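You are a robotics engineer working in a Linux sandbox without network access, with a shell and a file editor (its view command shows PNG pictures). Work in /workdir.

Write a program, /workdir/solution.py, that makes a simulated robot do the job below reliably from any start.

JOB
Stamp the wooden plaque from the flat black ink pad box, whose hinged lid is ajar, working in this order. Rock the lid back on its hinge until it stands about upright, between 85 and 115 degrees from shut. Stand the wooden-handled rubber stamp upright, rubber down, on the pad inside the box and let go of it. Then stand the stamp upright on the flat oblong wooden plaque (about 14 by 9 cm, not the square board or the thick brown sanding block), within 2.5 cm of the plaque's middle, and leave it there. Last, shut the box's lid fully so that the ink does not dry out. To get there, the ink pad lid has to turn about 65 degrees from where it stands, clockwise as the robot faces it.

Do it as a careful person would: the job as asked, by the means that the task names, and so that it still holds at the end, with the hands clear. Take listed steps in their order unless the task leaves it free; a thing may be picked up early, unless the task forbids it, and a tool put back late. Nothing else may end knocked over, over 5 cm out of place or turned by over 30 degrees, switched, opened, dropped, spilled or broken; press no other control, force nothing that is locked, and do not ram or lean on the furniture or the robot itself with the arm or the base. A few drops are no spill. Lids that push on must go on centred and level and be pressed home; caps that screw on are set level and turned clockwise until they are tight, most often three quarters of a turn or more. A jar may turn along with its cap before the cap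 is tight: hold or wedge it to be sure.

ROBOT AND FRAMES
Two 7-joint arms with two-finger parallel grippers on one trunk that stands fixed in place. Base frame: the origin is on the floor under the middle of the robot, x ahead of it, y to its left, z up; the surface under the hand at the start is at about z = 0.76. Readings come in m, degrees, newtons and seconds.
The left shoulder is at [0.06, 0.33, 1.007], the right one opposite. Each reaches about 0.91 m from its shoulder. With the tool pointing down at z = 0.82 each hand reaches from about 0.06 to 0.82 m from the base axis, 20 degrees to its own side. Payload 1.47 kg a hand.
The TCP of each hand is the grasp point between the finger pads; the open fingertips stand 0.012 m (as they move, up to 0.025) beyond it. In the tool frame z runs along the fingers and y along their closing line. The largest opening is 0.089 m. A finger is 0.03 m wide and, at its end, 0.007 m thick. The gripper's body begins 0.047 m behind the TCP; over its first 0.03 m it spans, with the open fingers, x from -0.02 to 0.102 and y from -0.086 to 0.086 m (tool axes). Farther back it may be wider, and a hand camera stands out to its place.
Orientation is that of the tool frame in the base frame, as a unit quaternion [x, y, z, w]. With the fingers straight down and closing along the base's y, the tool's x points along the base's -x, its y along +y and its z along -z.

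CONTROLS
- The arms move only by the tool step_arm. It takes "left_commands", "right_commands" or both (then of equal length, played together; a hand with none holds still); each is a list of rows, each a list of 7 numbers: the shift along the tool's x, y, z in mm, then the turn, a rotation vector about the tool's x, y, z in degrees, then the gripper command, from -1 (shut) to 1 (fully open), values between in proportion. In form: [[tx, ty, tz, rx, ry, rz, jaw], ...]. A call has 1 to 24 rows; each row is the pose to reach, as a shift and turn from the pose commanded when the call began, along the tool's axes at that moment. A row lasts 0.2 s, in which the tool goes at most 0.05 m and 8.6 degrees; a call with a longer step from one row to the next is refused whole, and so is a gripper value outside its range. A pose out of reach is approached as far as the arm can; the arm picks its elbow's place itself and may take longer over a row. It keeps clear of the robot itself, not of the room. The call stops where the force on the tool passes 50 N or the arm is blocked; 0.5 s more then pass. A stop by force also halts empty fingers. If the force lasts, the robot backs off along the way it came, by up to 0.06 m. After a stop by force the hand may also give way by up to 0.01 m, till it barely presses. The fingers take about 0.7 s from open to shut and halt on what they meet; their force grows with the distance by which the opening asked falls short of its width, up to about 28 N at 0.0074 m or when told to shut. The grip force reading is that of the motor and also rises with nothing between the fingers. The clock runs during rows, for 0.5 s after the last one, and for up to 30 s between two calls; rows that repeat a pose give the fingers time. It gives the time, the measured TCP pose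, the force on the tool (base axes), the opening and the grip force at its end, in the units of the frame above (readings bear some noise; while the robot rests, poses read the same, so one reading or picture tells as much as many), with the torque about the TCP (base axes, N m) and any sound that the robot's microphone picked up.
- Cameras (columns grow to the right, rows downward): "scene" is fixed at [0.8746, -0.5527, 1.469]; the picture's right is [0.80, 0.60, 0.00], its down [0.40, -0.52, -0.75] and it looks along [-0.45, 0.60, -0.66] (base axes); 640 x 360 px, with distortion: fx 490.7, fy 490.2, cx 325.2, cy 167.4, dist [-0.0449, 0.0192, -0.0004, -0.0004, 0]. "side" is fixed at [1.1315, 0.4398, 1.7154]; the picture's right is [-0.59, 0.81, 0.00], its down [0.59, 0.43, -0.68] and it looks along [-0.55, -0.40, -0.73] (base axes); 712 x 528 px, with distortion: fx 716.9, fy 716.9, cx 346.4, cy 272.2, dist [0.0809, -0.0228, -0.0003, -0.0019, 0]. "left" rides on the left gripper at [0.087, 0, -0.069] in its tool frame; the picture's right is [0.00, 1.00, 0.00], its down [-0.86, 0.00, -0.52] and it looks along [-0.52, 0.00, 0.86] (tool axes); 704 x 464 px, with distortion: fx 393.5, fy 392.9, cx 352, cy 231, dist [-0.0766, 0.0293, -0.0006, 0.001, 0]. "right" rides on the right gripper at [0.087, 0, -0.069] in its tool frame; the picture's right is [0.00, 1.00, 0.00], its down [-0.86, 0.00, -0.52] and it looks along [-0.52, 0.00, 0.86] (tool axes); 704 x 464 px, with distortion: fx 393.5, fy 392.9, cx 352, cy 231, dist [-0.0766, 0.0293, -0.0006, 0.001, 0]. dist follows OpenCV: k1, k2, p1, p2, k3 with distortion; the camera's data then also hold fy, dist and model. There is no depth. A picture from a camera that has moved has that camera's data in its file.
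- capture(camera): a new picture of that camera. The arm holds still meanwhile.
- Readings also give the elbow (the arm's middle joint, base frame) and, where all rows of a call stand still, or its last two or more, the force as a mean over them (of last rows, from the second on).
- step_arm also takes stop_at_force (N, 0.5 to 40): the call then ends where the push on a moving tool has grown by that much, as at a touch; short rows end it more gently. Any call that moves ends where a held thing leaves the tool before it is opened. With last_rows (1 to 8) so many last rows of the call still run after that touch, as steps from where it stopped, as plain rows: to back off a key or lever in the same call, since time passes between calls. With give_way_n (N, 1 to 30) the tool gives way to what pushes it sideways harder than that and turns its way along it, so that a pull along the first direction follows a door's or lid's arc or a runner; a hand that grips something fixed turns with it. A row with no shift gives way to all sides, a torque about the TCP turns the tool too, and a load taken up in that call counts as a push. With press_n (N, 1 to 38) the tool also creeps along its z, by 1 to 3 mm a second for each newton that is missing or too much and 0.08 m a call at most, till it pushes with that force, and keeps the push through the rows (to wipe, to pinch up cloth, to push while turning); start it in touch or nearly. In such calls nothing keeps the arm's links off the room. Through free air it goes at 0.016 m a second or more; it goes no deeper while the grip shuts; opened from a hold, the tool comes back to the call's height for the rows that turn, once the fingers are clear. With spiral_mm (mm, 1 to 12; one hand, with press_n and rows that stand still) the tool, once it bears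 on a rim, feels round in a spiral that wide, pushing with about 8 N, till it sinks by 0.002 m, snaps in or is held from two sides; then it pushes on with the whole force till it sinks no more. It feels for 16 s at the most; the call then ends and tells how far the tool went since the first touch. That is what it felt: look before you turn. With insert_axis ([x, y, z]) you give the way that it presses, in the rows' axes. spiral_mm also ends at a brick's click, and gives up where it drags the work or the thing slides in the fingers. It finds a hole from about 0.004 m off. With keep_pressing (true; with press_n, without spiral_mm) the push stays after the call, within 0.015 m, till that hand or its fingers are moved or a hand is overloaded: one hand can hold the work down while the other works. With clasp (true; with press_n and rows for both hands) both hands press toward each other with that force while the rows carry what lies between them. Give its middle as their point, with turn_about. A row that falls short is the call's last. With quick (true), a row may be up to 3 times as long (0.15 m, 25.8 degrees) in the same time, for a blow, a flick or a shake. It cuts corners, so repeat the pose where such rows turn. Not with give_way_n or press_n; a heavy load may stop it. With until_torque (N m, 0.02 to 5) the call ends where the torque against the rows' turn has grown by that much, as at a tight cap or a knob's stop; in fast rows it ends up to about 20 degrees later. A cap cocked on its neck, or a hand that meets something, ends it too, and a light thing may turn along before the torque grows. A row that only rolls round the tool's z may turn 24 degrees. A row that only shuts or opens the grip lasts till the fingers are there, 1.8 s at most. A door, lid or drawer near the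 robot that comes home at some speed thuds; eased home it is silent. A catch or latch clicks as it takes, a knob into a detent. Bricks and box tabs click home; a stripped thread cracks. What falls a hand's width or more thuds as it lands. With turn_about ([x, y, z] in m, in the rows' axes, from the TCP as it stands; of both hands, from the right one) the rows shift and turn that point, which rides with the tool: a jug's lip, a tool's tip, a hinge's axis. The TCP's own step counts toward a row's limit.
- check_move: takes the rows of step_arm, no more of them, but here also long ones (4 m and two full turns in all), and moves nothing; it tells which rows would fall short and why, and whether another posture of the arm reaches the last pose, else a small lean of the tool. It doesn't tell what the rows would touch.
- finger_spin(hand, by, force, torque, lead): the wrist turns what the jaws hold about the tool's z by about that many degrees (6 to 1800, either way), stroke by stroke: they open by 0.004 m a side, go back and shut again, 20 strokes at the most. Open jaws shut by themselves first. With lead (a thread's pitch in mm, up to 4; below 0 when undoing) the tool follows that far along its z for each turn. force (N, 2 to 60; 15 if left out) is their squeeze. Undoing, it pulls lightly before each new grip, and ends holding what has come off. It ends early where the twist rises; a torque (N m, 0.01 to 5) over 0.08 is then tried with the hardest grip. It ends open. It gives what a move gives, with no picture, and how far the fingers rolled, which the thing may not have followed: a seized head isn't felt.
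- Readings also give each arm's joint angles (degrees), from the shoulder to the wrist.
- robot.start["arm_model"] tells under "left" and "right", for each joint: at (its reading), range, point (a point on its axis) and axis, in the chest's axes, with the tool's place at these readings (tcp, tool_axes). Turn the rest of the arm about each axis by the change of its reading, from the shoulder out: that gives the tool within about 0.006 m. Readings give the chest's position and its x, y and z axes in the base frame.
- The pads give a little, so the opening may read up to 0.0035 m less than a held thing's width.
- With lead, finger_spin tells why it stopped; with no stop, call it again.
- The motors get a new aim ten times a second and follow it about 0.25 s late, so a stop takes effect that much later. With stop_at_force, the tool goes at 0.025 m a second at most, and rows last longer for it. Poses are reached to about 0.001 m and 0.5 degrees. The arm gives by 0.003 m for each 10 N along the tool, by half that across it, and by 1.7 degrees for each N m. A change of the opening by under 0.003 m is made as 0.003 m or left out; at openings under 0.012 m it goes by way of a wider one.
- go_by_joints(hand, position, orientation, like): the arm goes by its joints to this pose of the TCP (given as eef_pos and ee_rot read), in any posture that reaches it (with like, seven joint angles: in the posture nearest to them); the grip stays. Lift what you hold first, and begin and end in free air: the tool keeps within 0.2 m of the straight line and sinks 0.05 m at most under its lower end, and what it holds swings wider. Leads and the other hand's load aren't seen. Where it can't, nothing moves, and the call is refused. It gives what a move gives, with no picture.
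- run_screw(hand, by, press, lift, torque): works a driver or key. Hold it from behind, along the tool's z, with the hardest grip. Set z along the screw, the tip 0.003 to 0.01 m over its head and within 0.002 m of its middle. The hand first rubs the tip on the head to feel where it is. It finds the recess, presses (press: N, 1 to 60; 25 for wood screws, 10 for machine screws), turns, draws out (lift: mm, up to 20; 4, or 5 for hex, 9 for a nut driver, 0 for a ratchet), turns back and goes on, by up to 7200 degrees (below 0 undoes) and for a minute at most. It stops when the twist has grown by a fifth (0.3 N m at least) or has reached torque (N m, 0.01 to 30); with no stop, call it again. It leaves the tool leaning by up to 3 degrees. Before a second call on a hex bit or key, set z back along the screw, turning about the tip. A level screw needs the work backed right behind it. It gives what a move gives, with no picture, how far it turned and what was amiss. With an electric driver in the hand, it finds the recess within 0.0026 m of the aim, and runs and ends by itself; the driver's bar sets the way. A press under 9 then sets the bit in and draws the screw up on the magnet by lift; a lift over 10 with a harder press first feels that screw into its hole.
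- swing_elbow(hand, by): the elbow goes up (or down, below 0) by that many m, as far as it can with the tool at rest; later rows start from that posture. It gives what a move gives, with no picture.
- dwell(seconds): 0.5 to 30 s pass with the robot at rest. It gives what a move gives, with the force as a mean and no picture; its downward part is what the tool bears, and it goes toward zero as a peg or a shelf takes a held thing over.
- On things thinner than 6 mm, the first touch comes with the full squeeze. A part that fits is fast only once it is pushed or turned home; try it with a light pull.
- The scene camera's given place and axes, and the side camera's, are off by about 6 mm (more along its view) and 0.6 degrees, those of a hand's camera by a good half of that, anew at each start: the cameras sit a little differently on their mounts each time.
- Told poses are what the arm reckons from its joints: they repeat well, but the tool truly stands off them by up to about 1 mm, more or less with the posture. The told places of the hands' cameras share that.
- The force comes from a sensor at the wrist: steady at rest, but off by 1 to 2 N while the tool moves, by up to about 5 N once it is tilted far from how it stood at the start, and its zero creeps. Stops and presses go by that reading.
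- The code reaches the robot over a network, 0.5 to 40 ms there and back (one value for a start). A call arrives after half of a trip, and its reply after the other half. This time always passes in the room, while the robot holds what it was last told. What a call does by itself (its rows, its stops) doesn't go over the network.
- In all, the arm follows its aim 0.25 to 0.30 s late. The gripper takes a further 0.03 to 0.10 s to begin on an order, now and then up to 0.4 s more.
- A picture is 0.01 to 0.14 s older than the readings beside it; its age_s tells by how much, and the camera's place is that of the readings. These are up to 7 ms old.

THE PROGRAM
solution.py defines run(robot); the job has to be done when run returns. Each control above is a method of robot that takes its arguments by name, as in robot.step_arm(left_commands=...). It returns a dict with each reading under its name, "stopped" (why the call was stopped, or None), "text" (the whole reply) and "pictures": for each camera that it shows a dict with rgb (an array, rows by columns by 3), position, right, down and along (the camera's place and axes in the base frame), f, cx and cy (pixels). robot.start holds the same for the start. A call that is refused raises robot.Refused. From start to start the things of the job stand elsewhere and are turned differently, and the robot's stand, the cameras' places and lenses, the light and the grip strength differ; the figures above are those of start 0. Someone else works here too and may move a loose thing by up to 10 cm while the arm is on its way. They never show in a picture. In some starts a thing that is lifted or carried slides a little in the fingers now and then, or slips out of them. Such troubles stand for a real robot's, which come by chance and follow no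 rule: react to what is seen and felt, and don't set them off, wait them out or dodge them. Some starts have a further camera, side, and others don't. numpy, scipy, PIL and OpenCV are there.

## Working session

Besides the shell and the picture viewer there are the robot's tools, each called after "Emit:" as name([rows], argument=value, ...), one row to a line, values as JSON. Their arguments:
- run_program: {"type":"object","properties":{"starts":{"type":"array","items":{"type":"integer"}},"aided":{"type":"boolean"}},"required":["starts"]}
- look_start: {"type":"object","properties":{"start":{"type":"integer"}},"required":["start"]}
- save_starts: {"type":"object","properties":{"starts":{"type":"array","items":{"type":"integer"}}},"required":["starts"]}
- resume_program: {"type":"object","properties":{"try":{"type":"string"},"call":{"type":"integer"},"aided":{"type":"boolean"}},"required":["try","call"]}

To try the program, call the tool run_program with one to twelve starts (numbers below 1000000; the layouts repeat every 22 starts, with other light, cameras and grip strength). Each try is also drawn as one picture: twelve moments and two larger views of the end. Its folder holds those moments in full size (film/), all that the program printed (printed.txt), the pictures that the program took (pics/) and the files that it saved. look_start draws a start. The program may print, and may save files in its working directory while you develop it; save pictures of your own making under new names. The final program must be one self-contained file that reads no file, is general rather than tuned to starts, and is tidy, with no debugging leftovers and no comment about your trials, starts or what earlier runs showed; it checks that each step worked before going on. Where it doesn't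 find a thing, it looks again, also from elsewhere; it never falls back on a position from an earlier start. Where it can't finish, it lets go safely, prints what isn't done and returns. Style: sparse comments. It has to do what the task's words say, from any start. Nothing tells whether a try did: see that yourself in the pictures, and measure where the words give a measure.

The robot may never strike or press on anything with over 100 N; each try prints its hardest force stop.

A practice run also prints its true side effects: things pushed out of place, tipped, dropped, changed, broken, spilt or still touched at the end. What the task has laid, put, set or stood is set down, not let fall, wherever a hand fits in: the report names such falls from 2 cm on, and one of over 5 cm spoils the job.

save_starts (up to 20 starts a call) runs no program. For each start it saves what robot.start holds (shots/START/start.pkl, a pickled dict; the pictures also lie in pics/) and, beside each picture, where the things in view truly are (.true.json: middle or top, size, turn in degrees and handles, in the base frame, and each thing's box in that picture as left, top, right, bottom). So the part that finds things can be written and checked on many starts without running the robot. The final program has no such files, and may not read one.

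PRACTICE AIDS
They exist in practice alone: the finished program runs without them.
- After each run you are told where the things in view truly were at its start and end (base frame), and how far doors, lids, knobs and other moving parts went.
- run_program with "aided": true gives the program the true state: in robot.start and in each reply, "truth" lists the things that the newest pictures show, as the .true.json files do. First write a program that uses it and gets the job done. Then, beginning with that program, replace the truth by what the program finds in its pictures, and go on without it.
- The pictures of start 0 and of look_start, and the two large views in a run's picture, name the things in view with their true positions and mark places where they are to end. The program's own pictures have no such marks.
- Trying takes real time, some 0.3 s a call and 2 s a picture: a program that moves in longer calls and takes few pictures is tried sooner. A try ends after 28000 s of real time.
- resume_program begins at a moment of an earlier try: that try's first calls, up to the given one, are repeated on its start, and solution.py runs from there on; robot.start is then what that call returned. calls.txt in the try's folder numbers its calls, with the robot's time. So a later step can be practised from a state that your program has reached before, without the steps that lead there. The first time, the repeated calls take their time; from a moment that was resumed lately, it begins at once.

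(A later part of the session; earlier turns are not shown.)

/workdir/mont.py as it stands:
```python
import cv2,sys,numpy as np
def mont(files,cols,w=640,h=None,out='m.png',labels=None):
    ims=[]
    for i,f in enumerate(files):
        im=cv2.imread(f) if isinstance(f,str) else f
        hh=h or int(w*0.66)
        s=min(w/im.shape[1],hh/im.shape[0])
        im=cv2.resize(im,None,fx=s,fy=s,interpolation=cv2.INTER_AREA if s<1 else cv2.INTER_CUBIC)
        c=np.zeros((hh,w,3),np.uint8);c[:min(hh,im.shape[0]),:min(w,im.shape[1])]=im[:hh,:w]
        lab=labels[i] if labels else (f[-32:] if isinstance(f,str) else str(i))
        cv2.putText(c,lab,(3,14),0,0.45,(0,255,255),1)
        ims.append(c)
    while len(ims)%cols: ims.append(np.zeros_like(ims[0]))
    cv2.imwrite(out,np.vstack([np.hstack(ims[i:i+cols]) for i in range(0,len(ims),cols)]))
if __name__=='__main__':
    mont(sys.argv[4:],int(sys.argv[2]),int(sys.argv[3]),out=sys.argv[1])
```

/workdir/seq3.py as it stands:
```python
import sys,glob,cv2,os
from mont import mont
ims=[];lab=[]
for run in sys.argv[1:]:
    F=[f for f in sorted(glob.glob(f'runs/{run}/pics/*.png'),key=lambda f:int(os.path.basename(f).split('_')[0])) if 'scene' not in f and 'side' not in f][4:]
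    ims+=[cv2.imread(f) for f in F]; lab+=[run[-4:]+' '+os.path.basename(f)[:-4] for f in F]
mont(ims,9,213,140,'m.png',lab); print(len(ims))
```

View /workdir/m_mid.png

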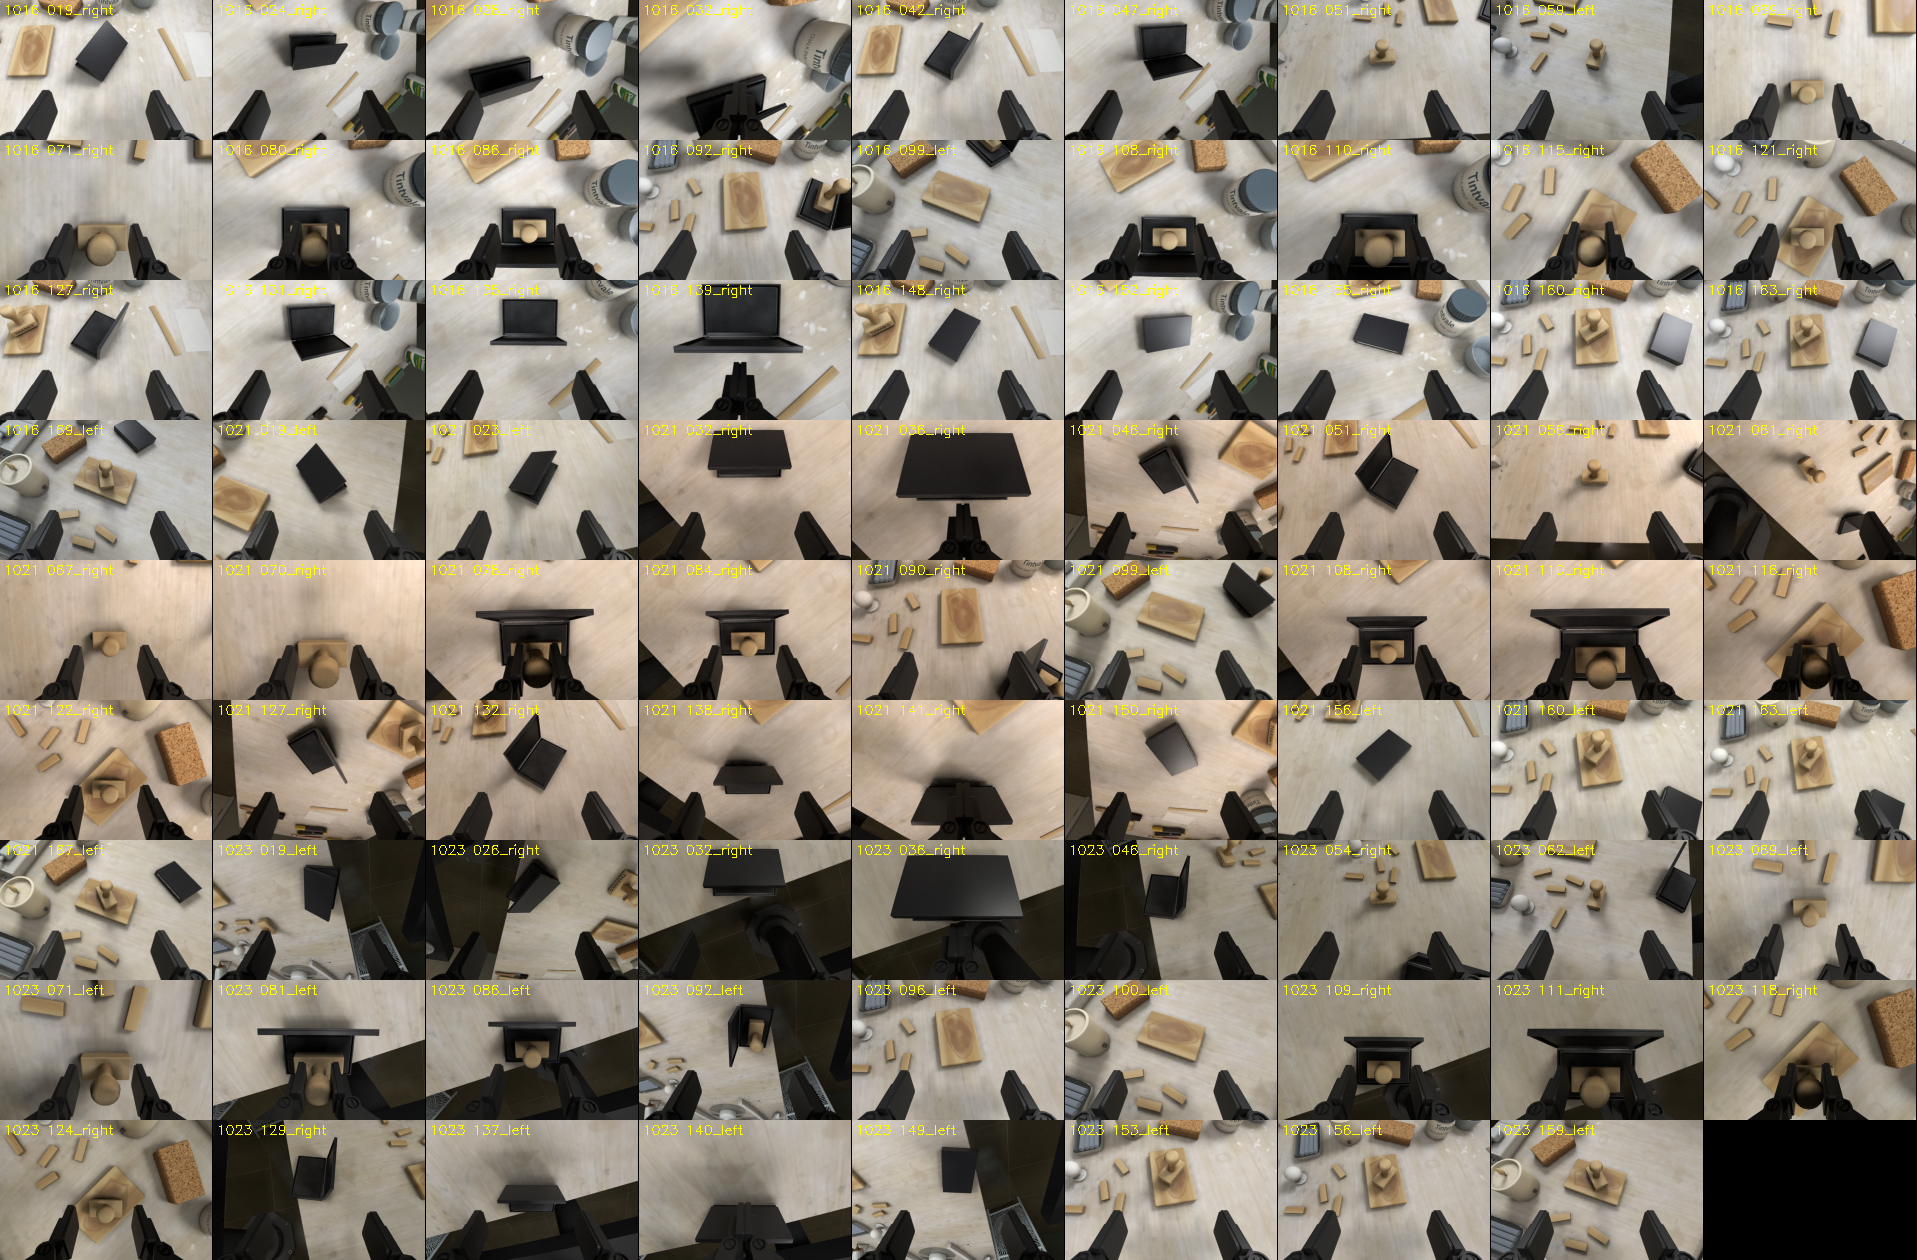

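View /workdir/m_pad.png

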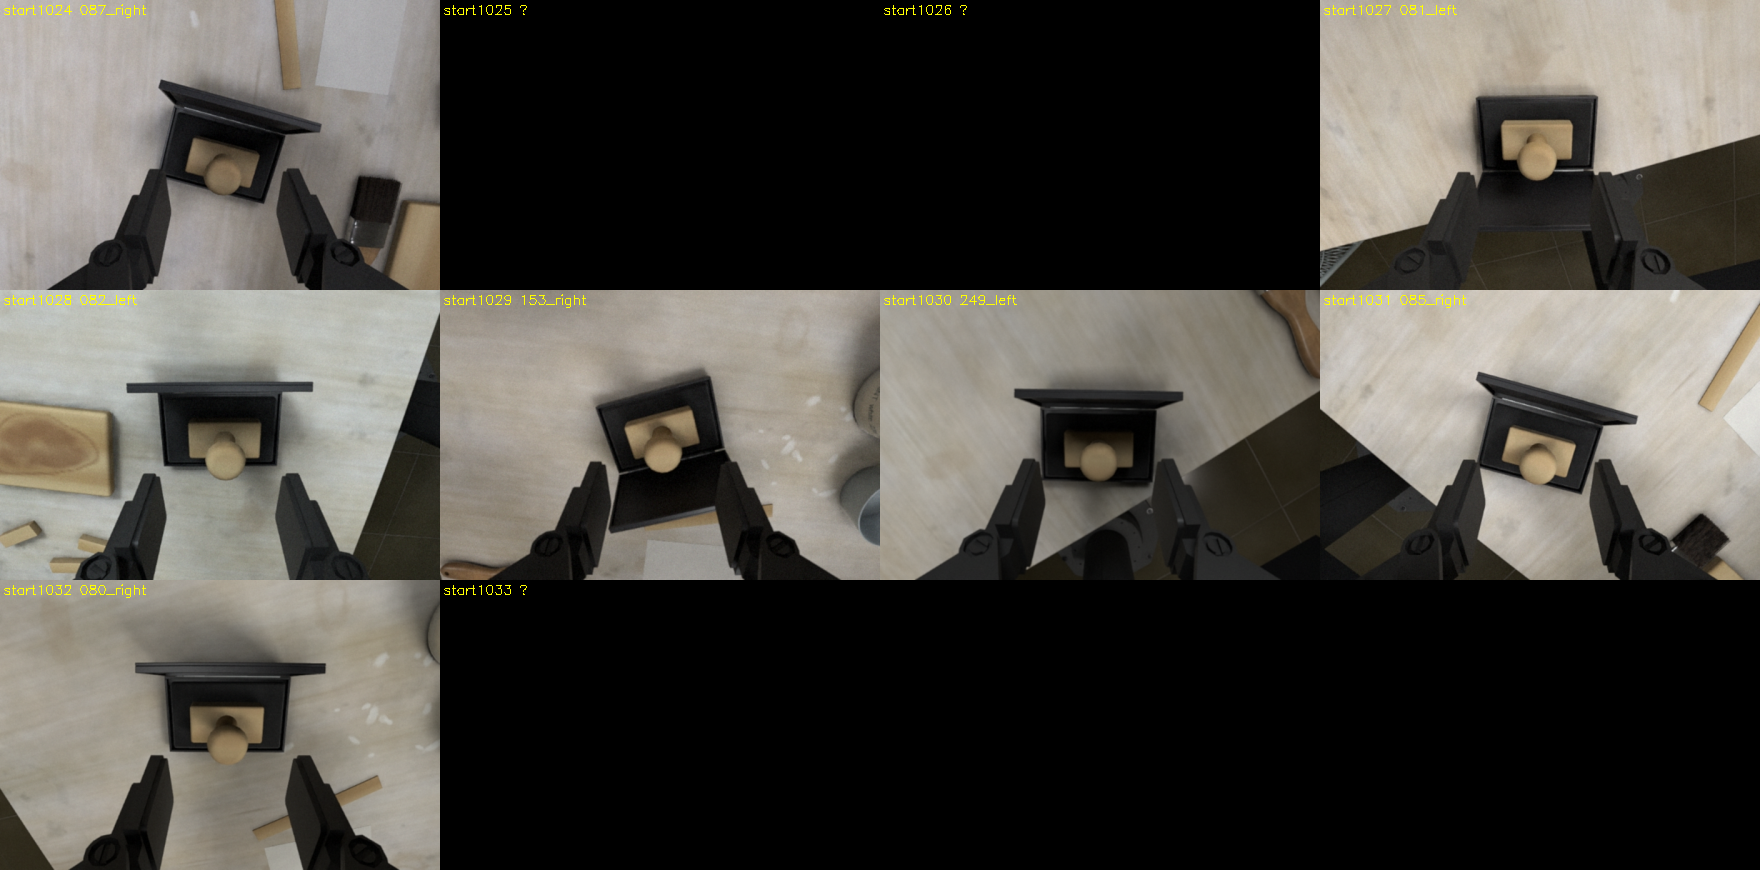

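View /workdir/m_a.png

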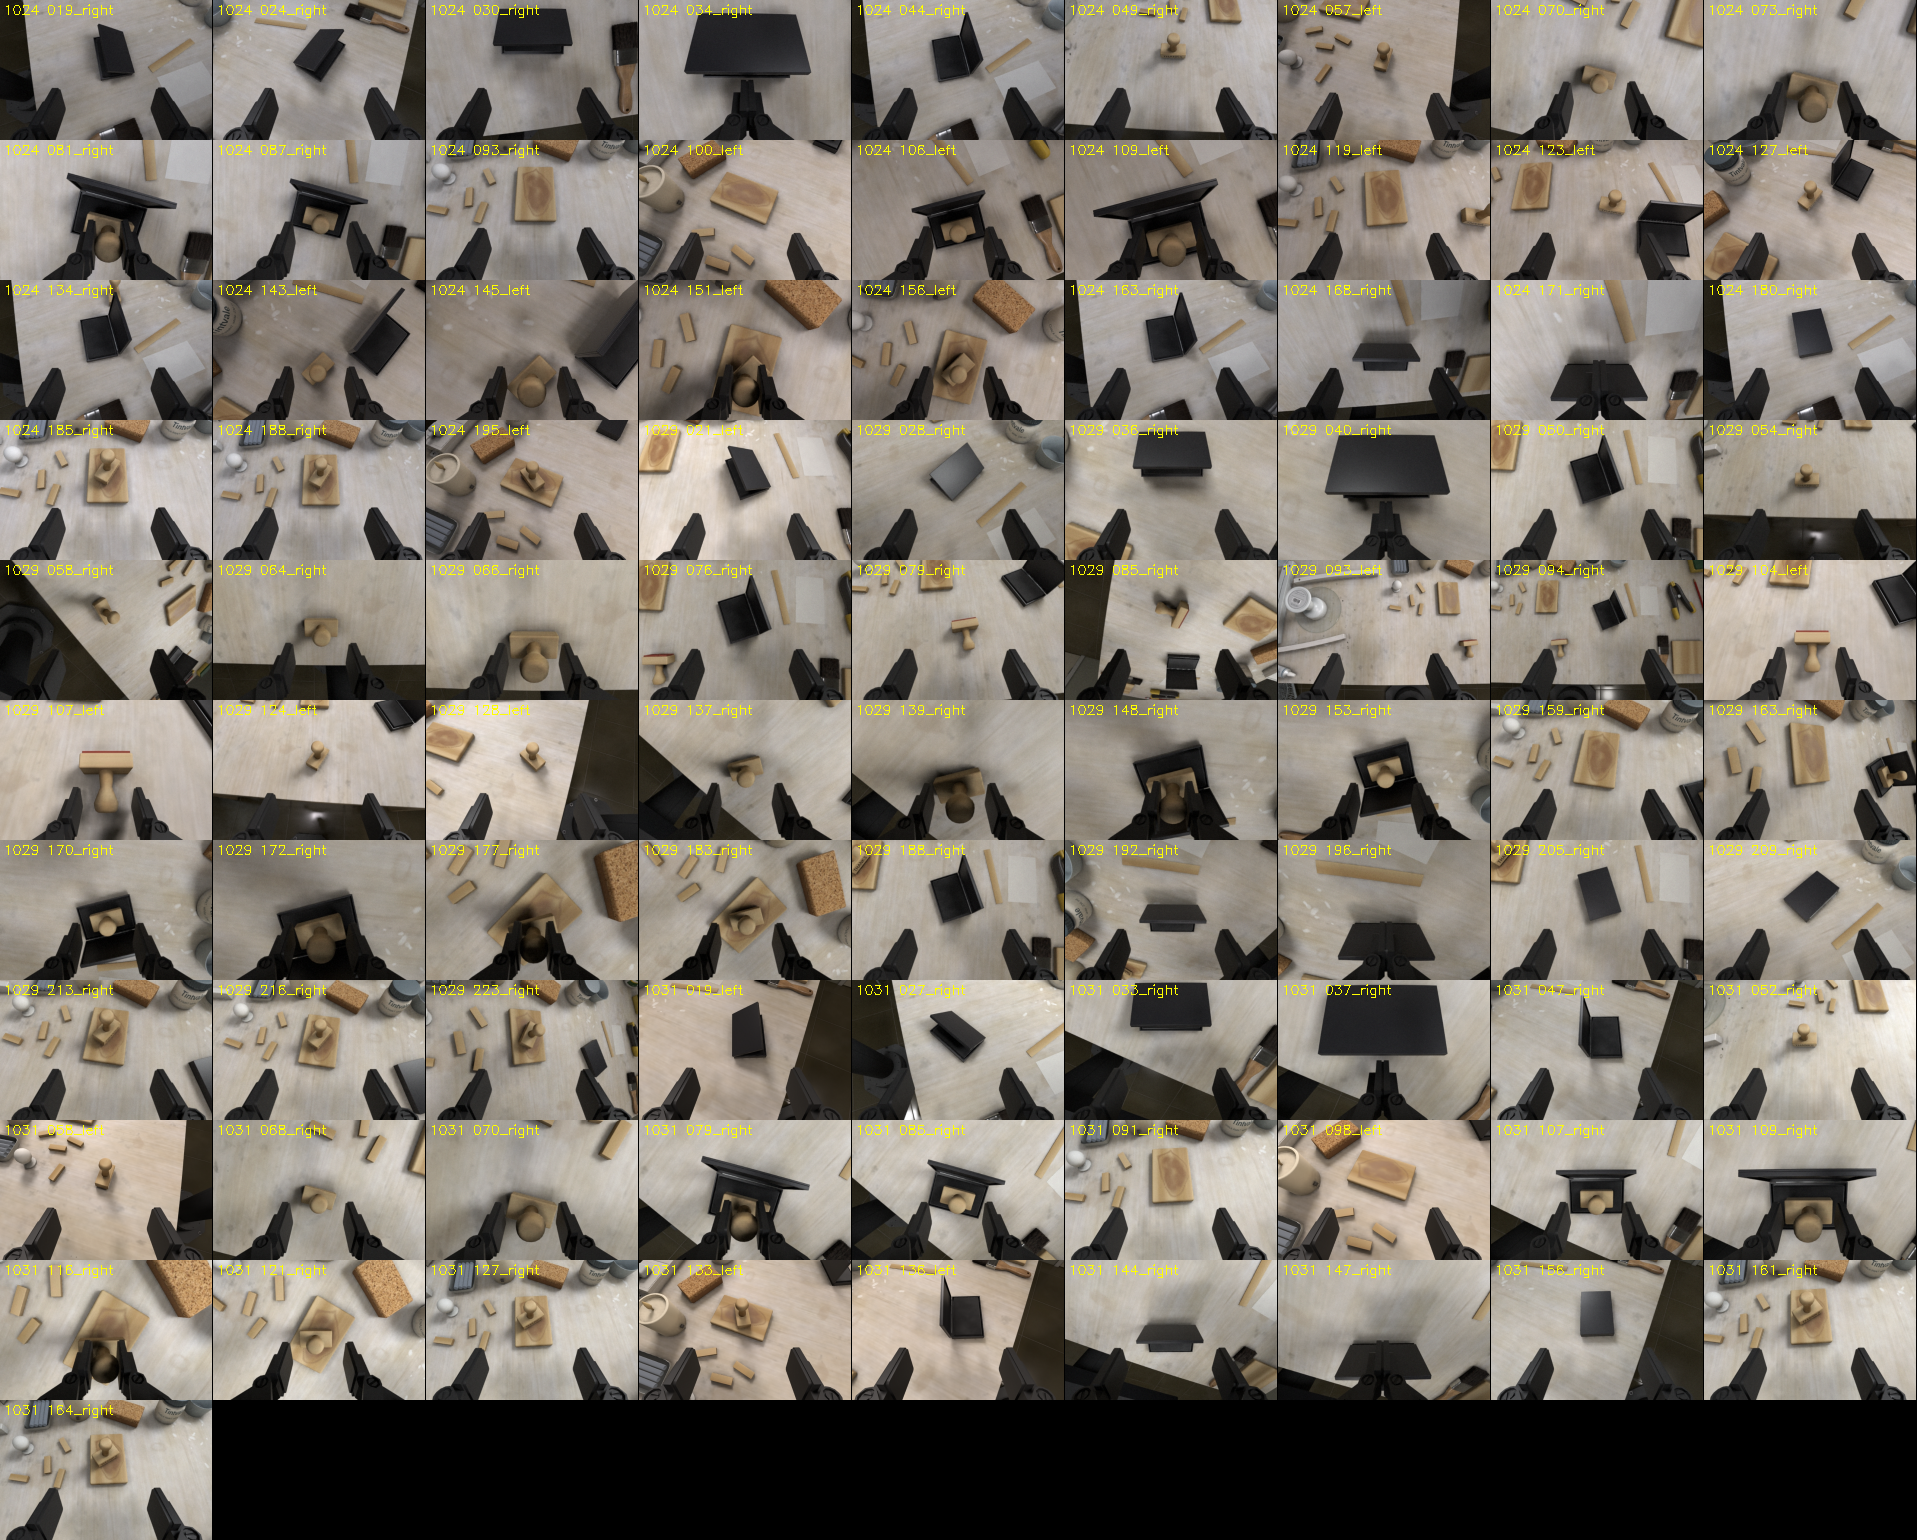

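View /workdir/m_b.png

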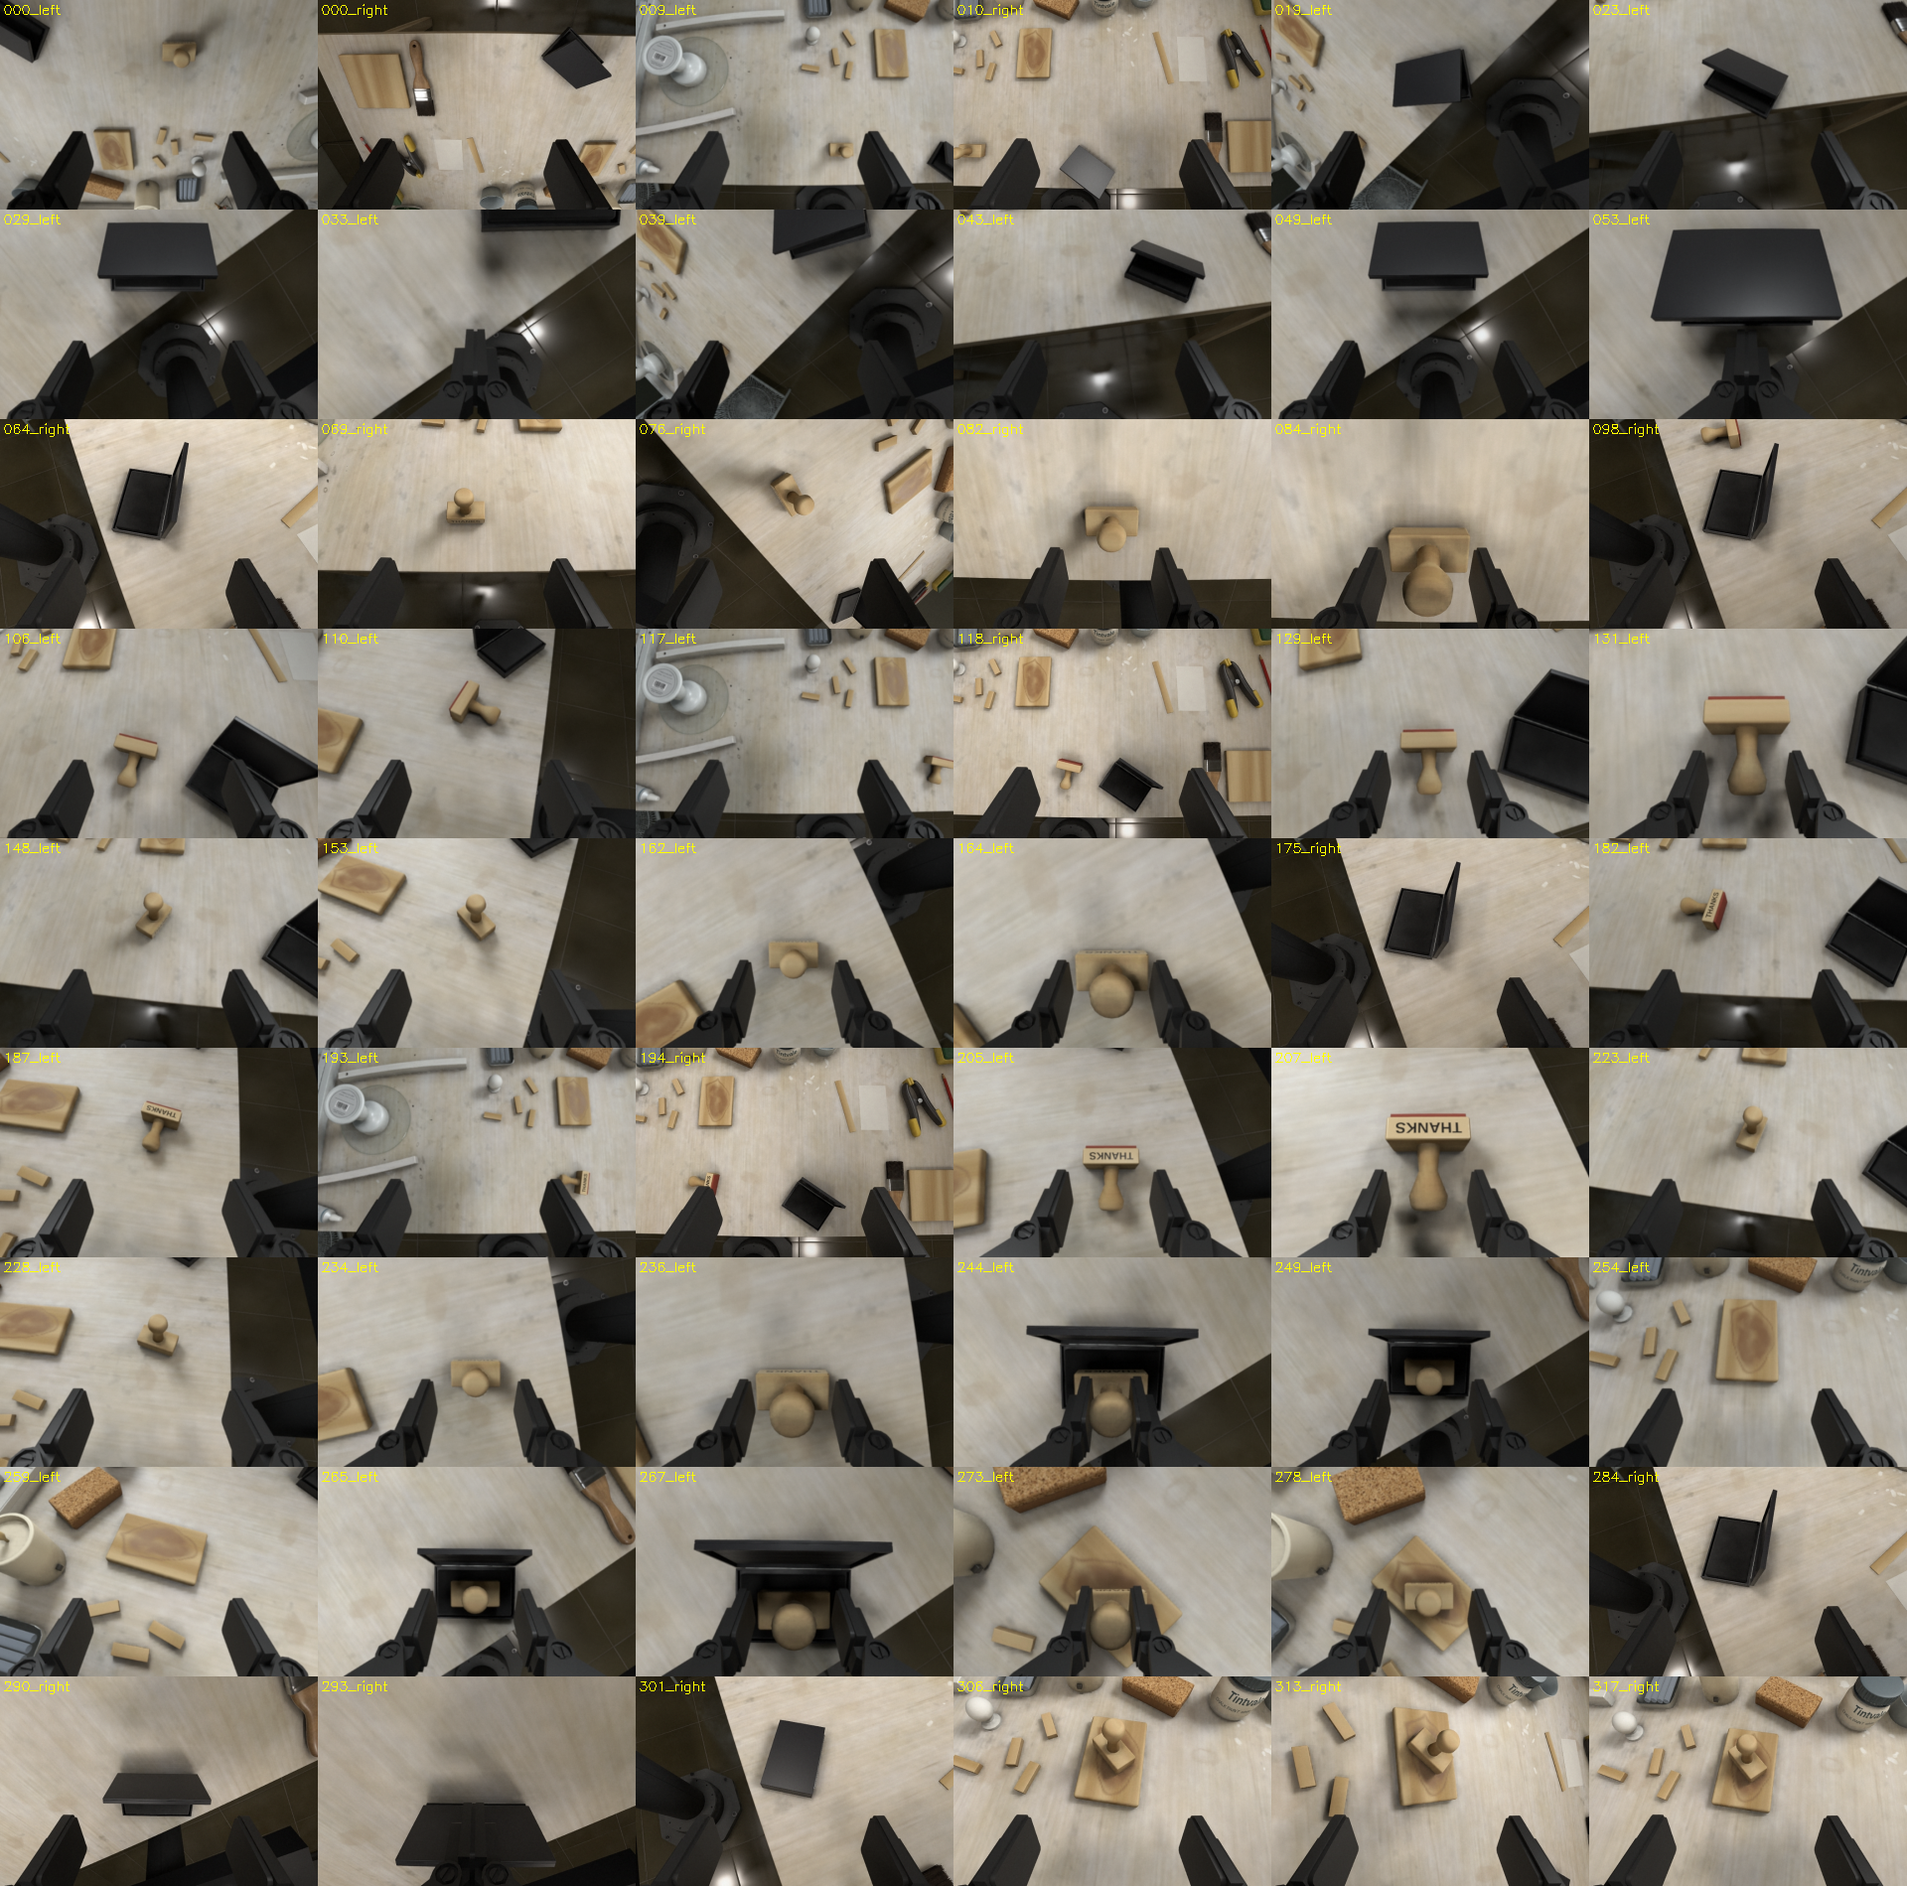

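```bash
cd /workdir && python seq3.py 025_start1025 025_start1026 025_start1033 && cp m.png m_c.png; cmp solution.py final_candidate2.py && echo "solution.py is the tried file"
```

```text
72
solution.py is the tried file
```

View /workdir/m_c.png

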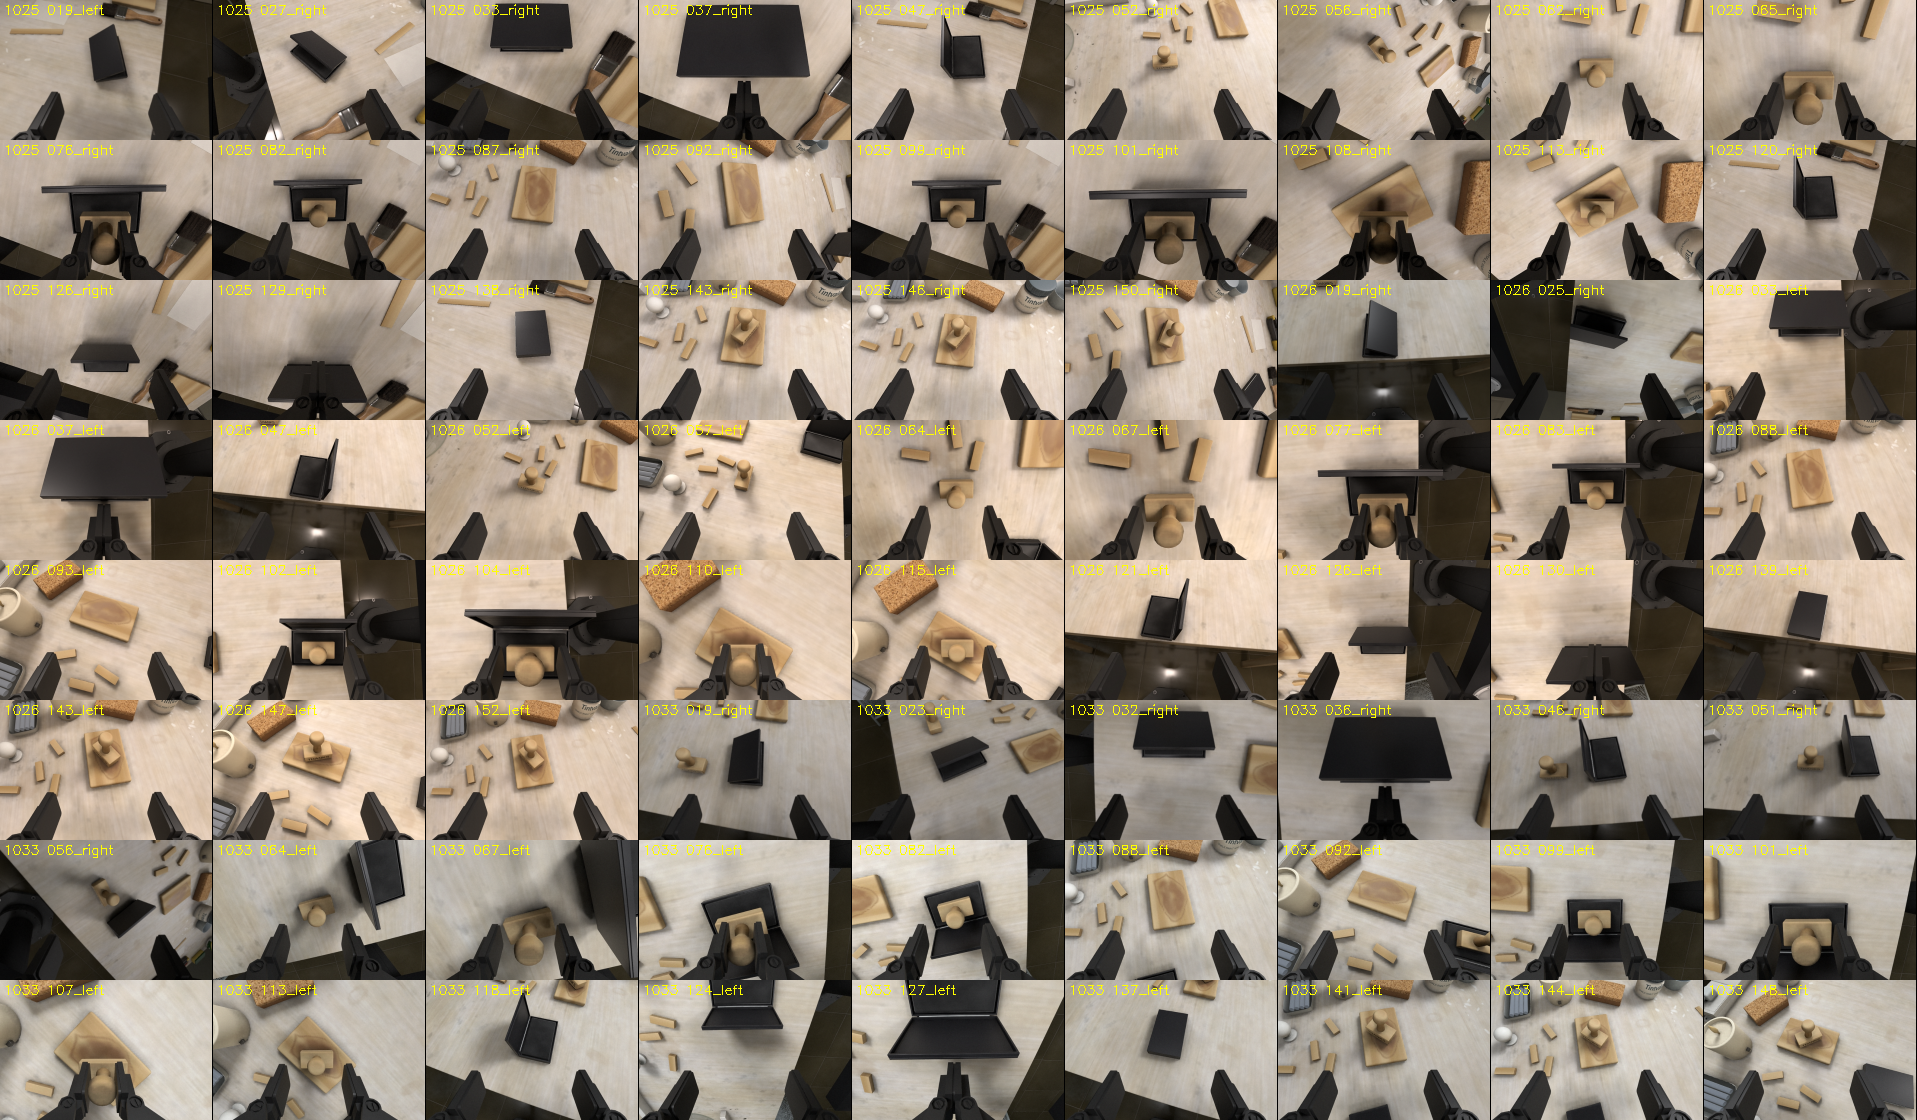

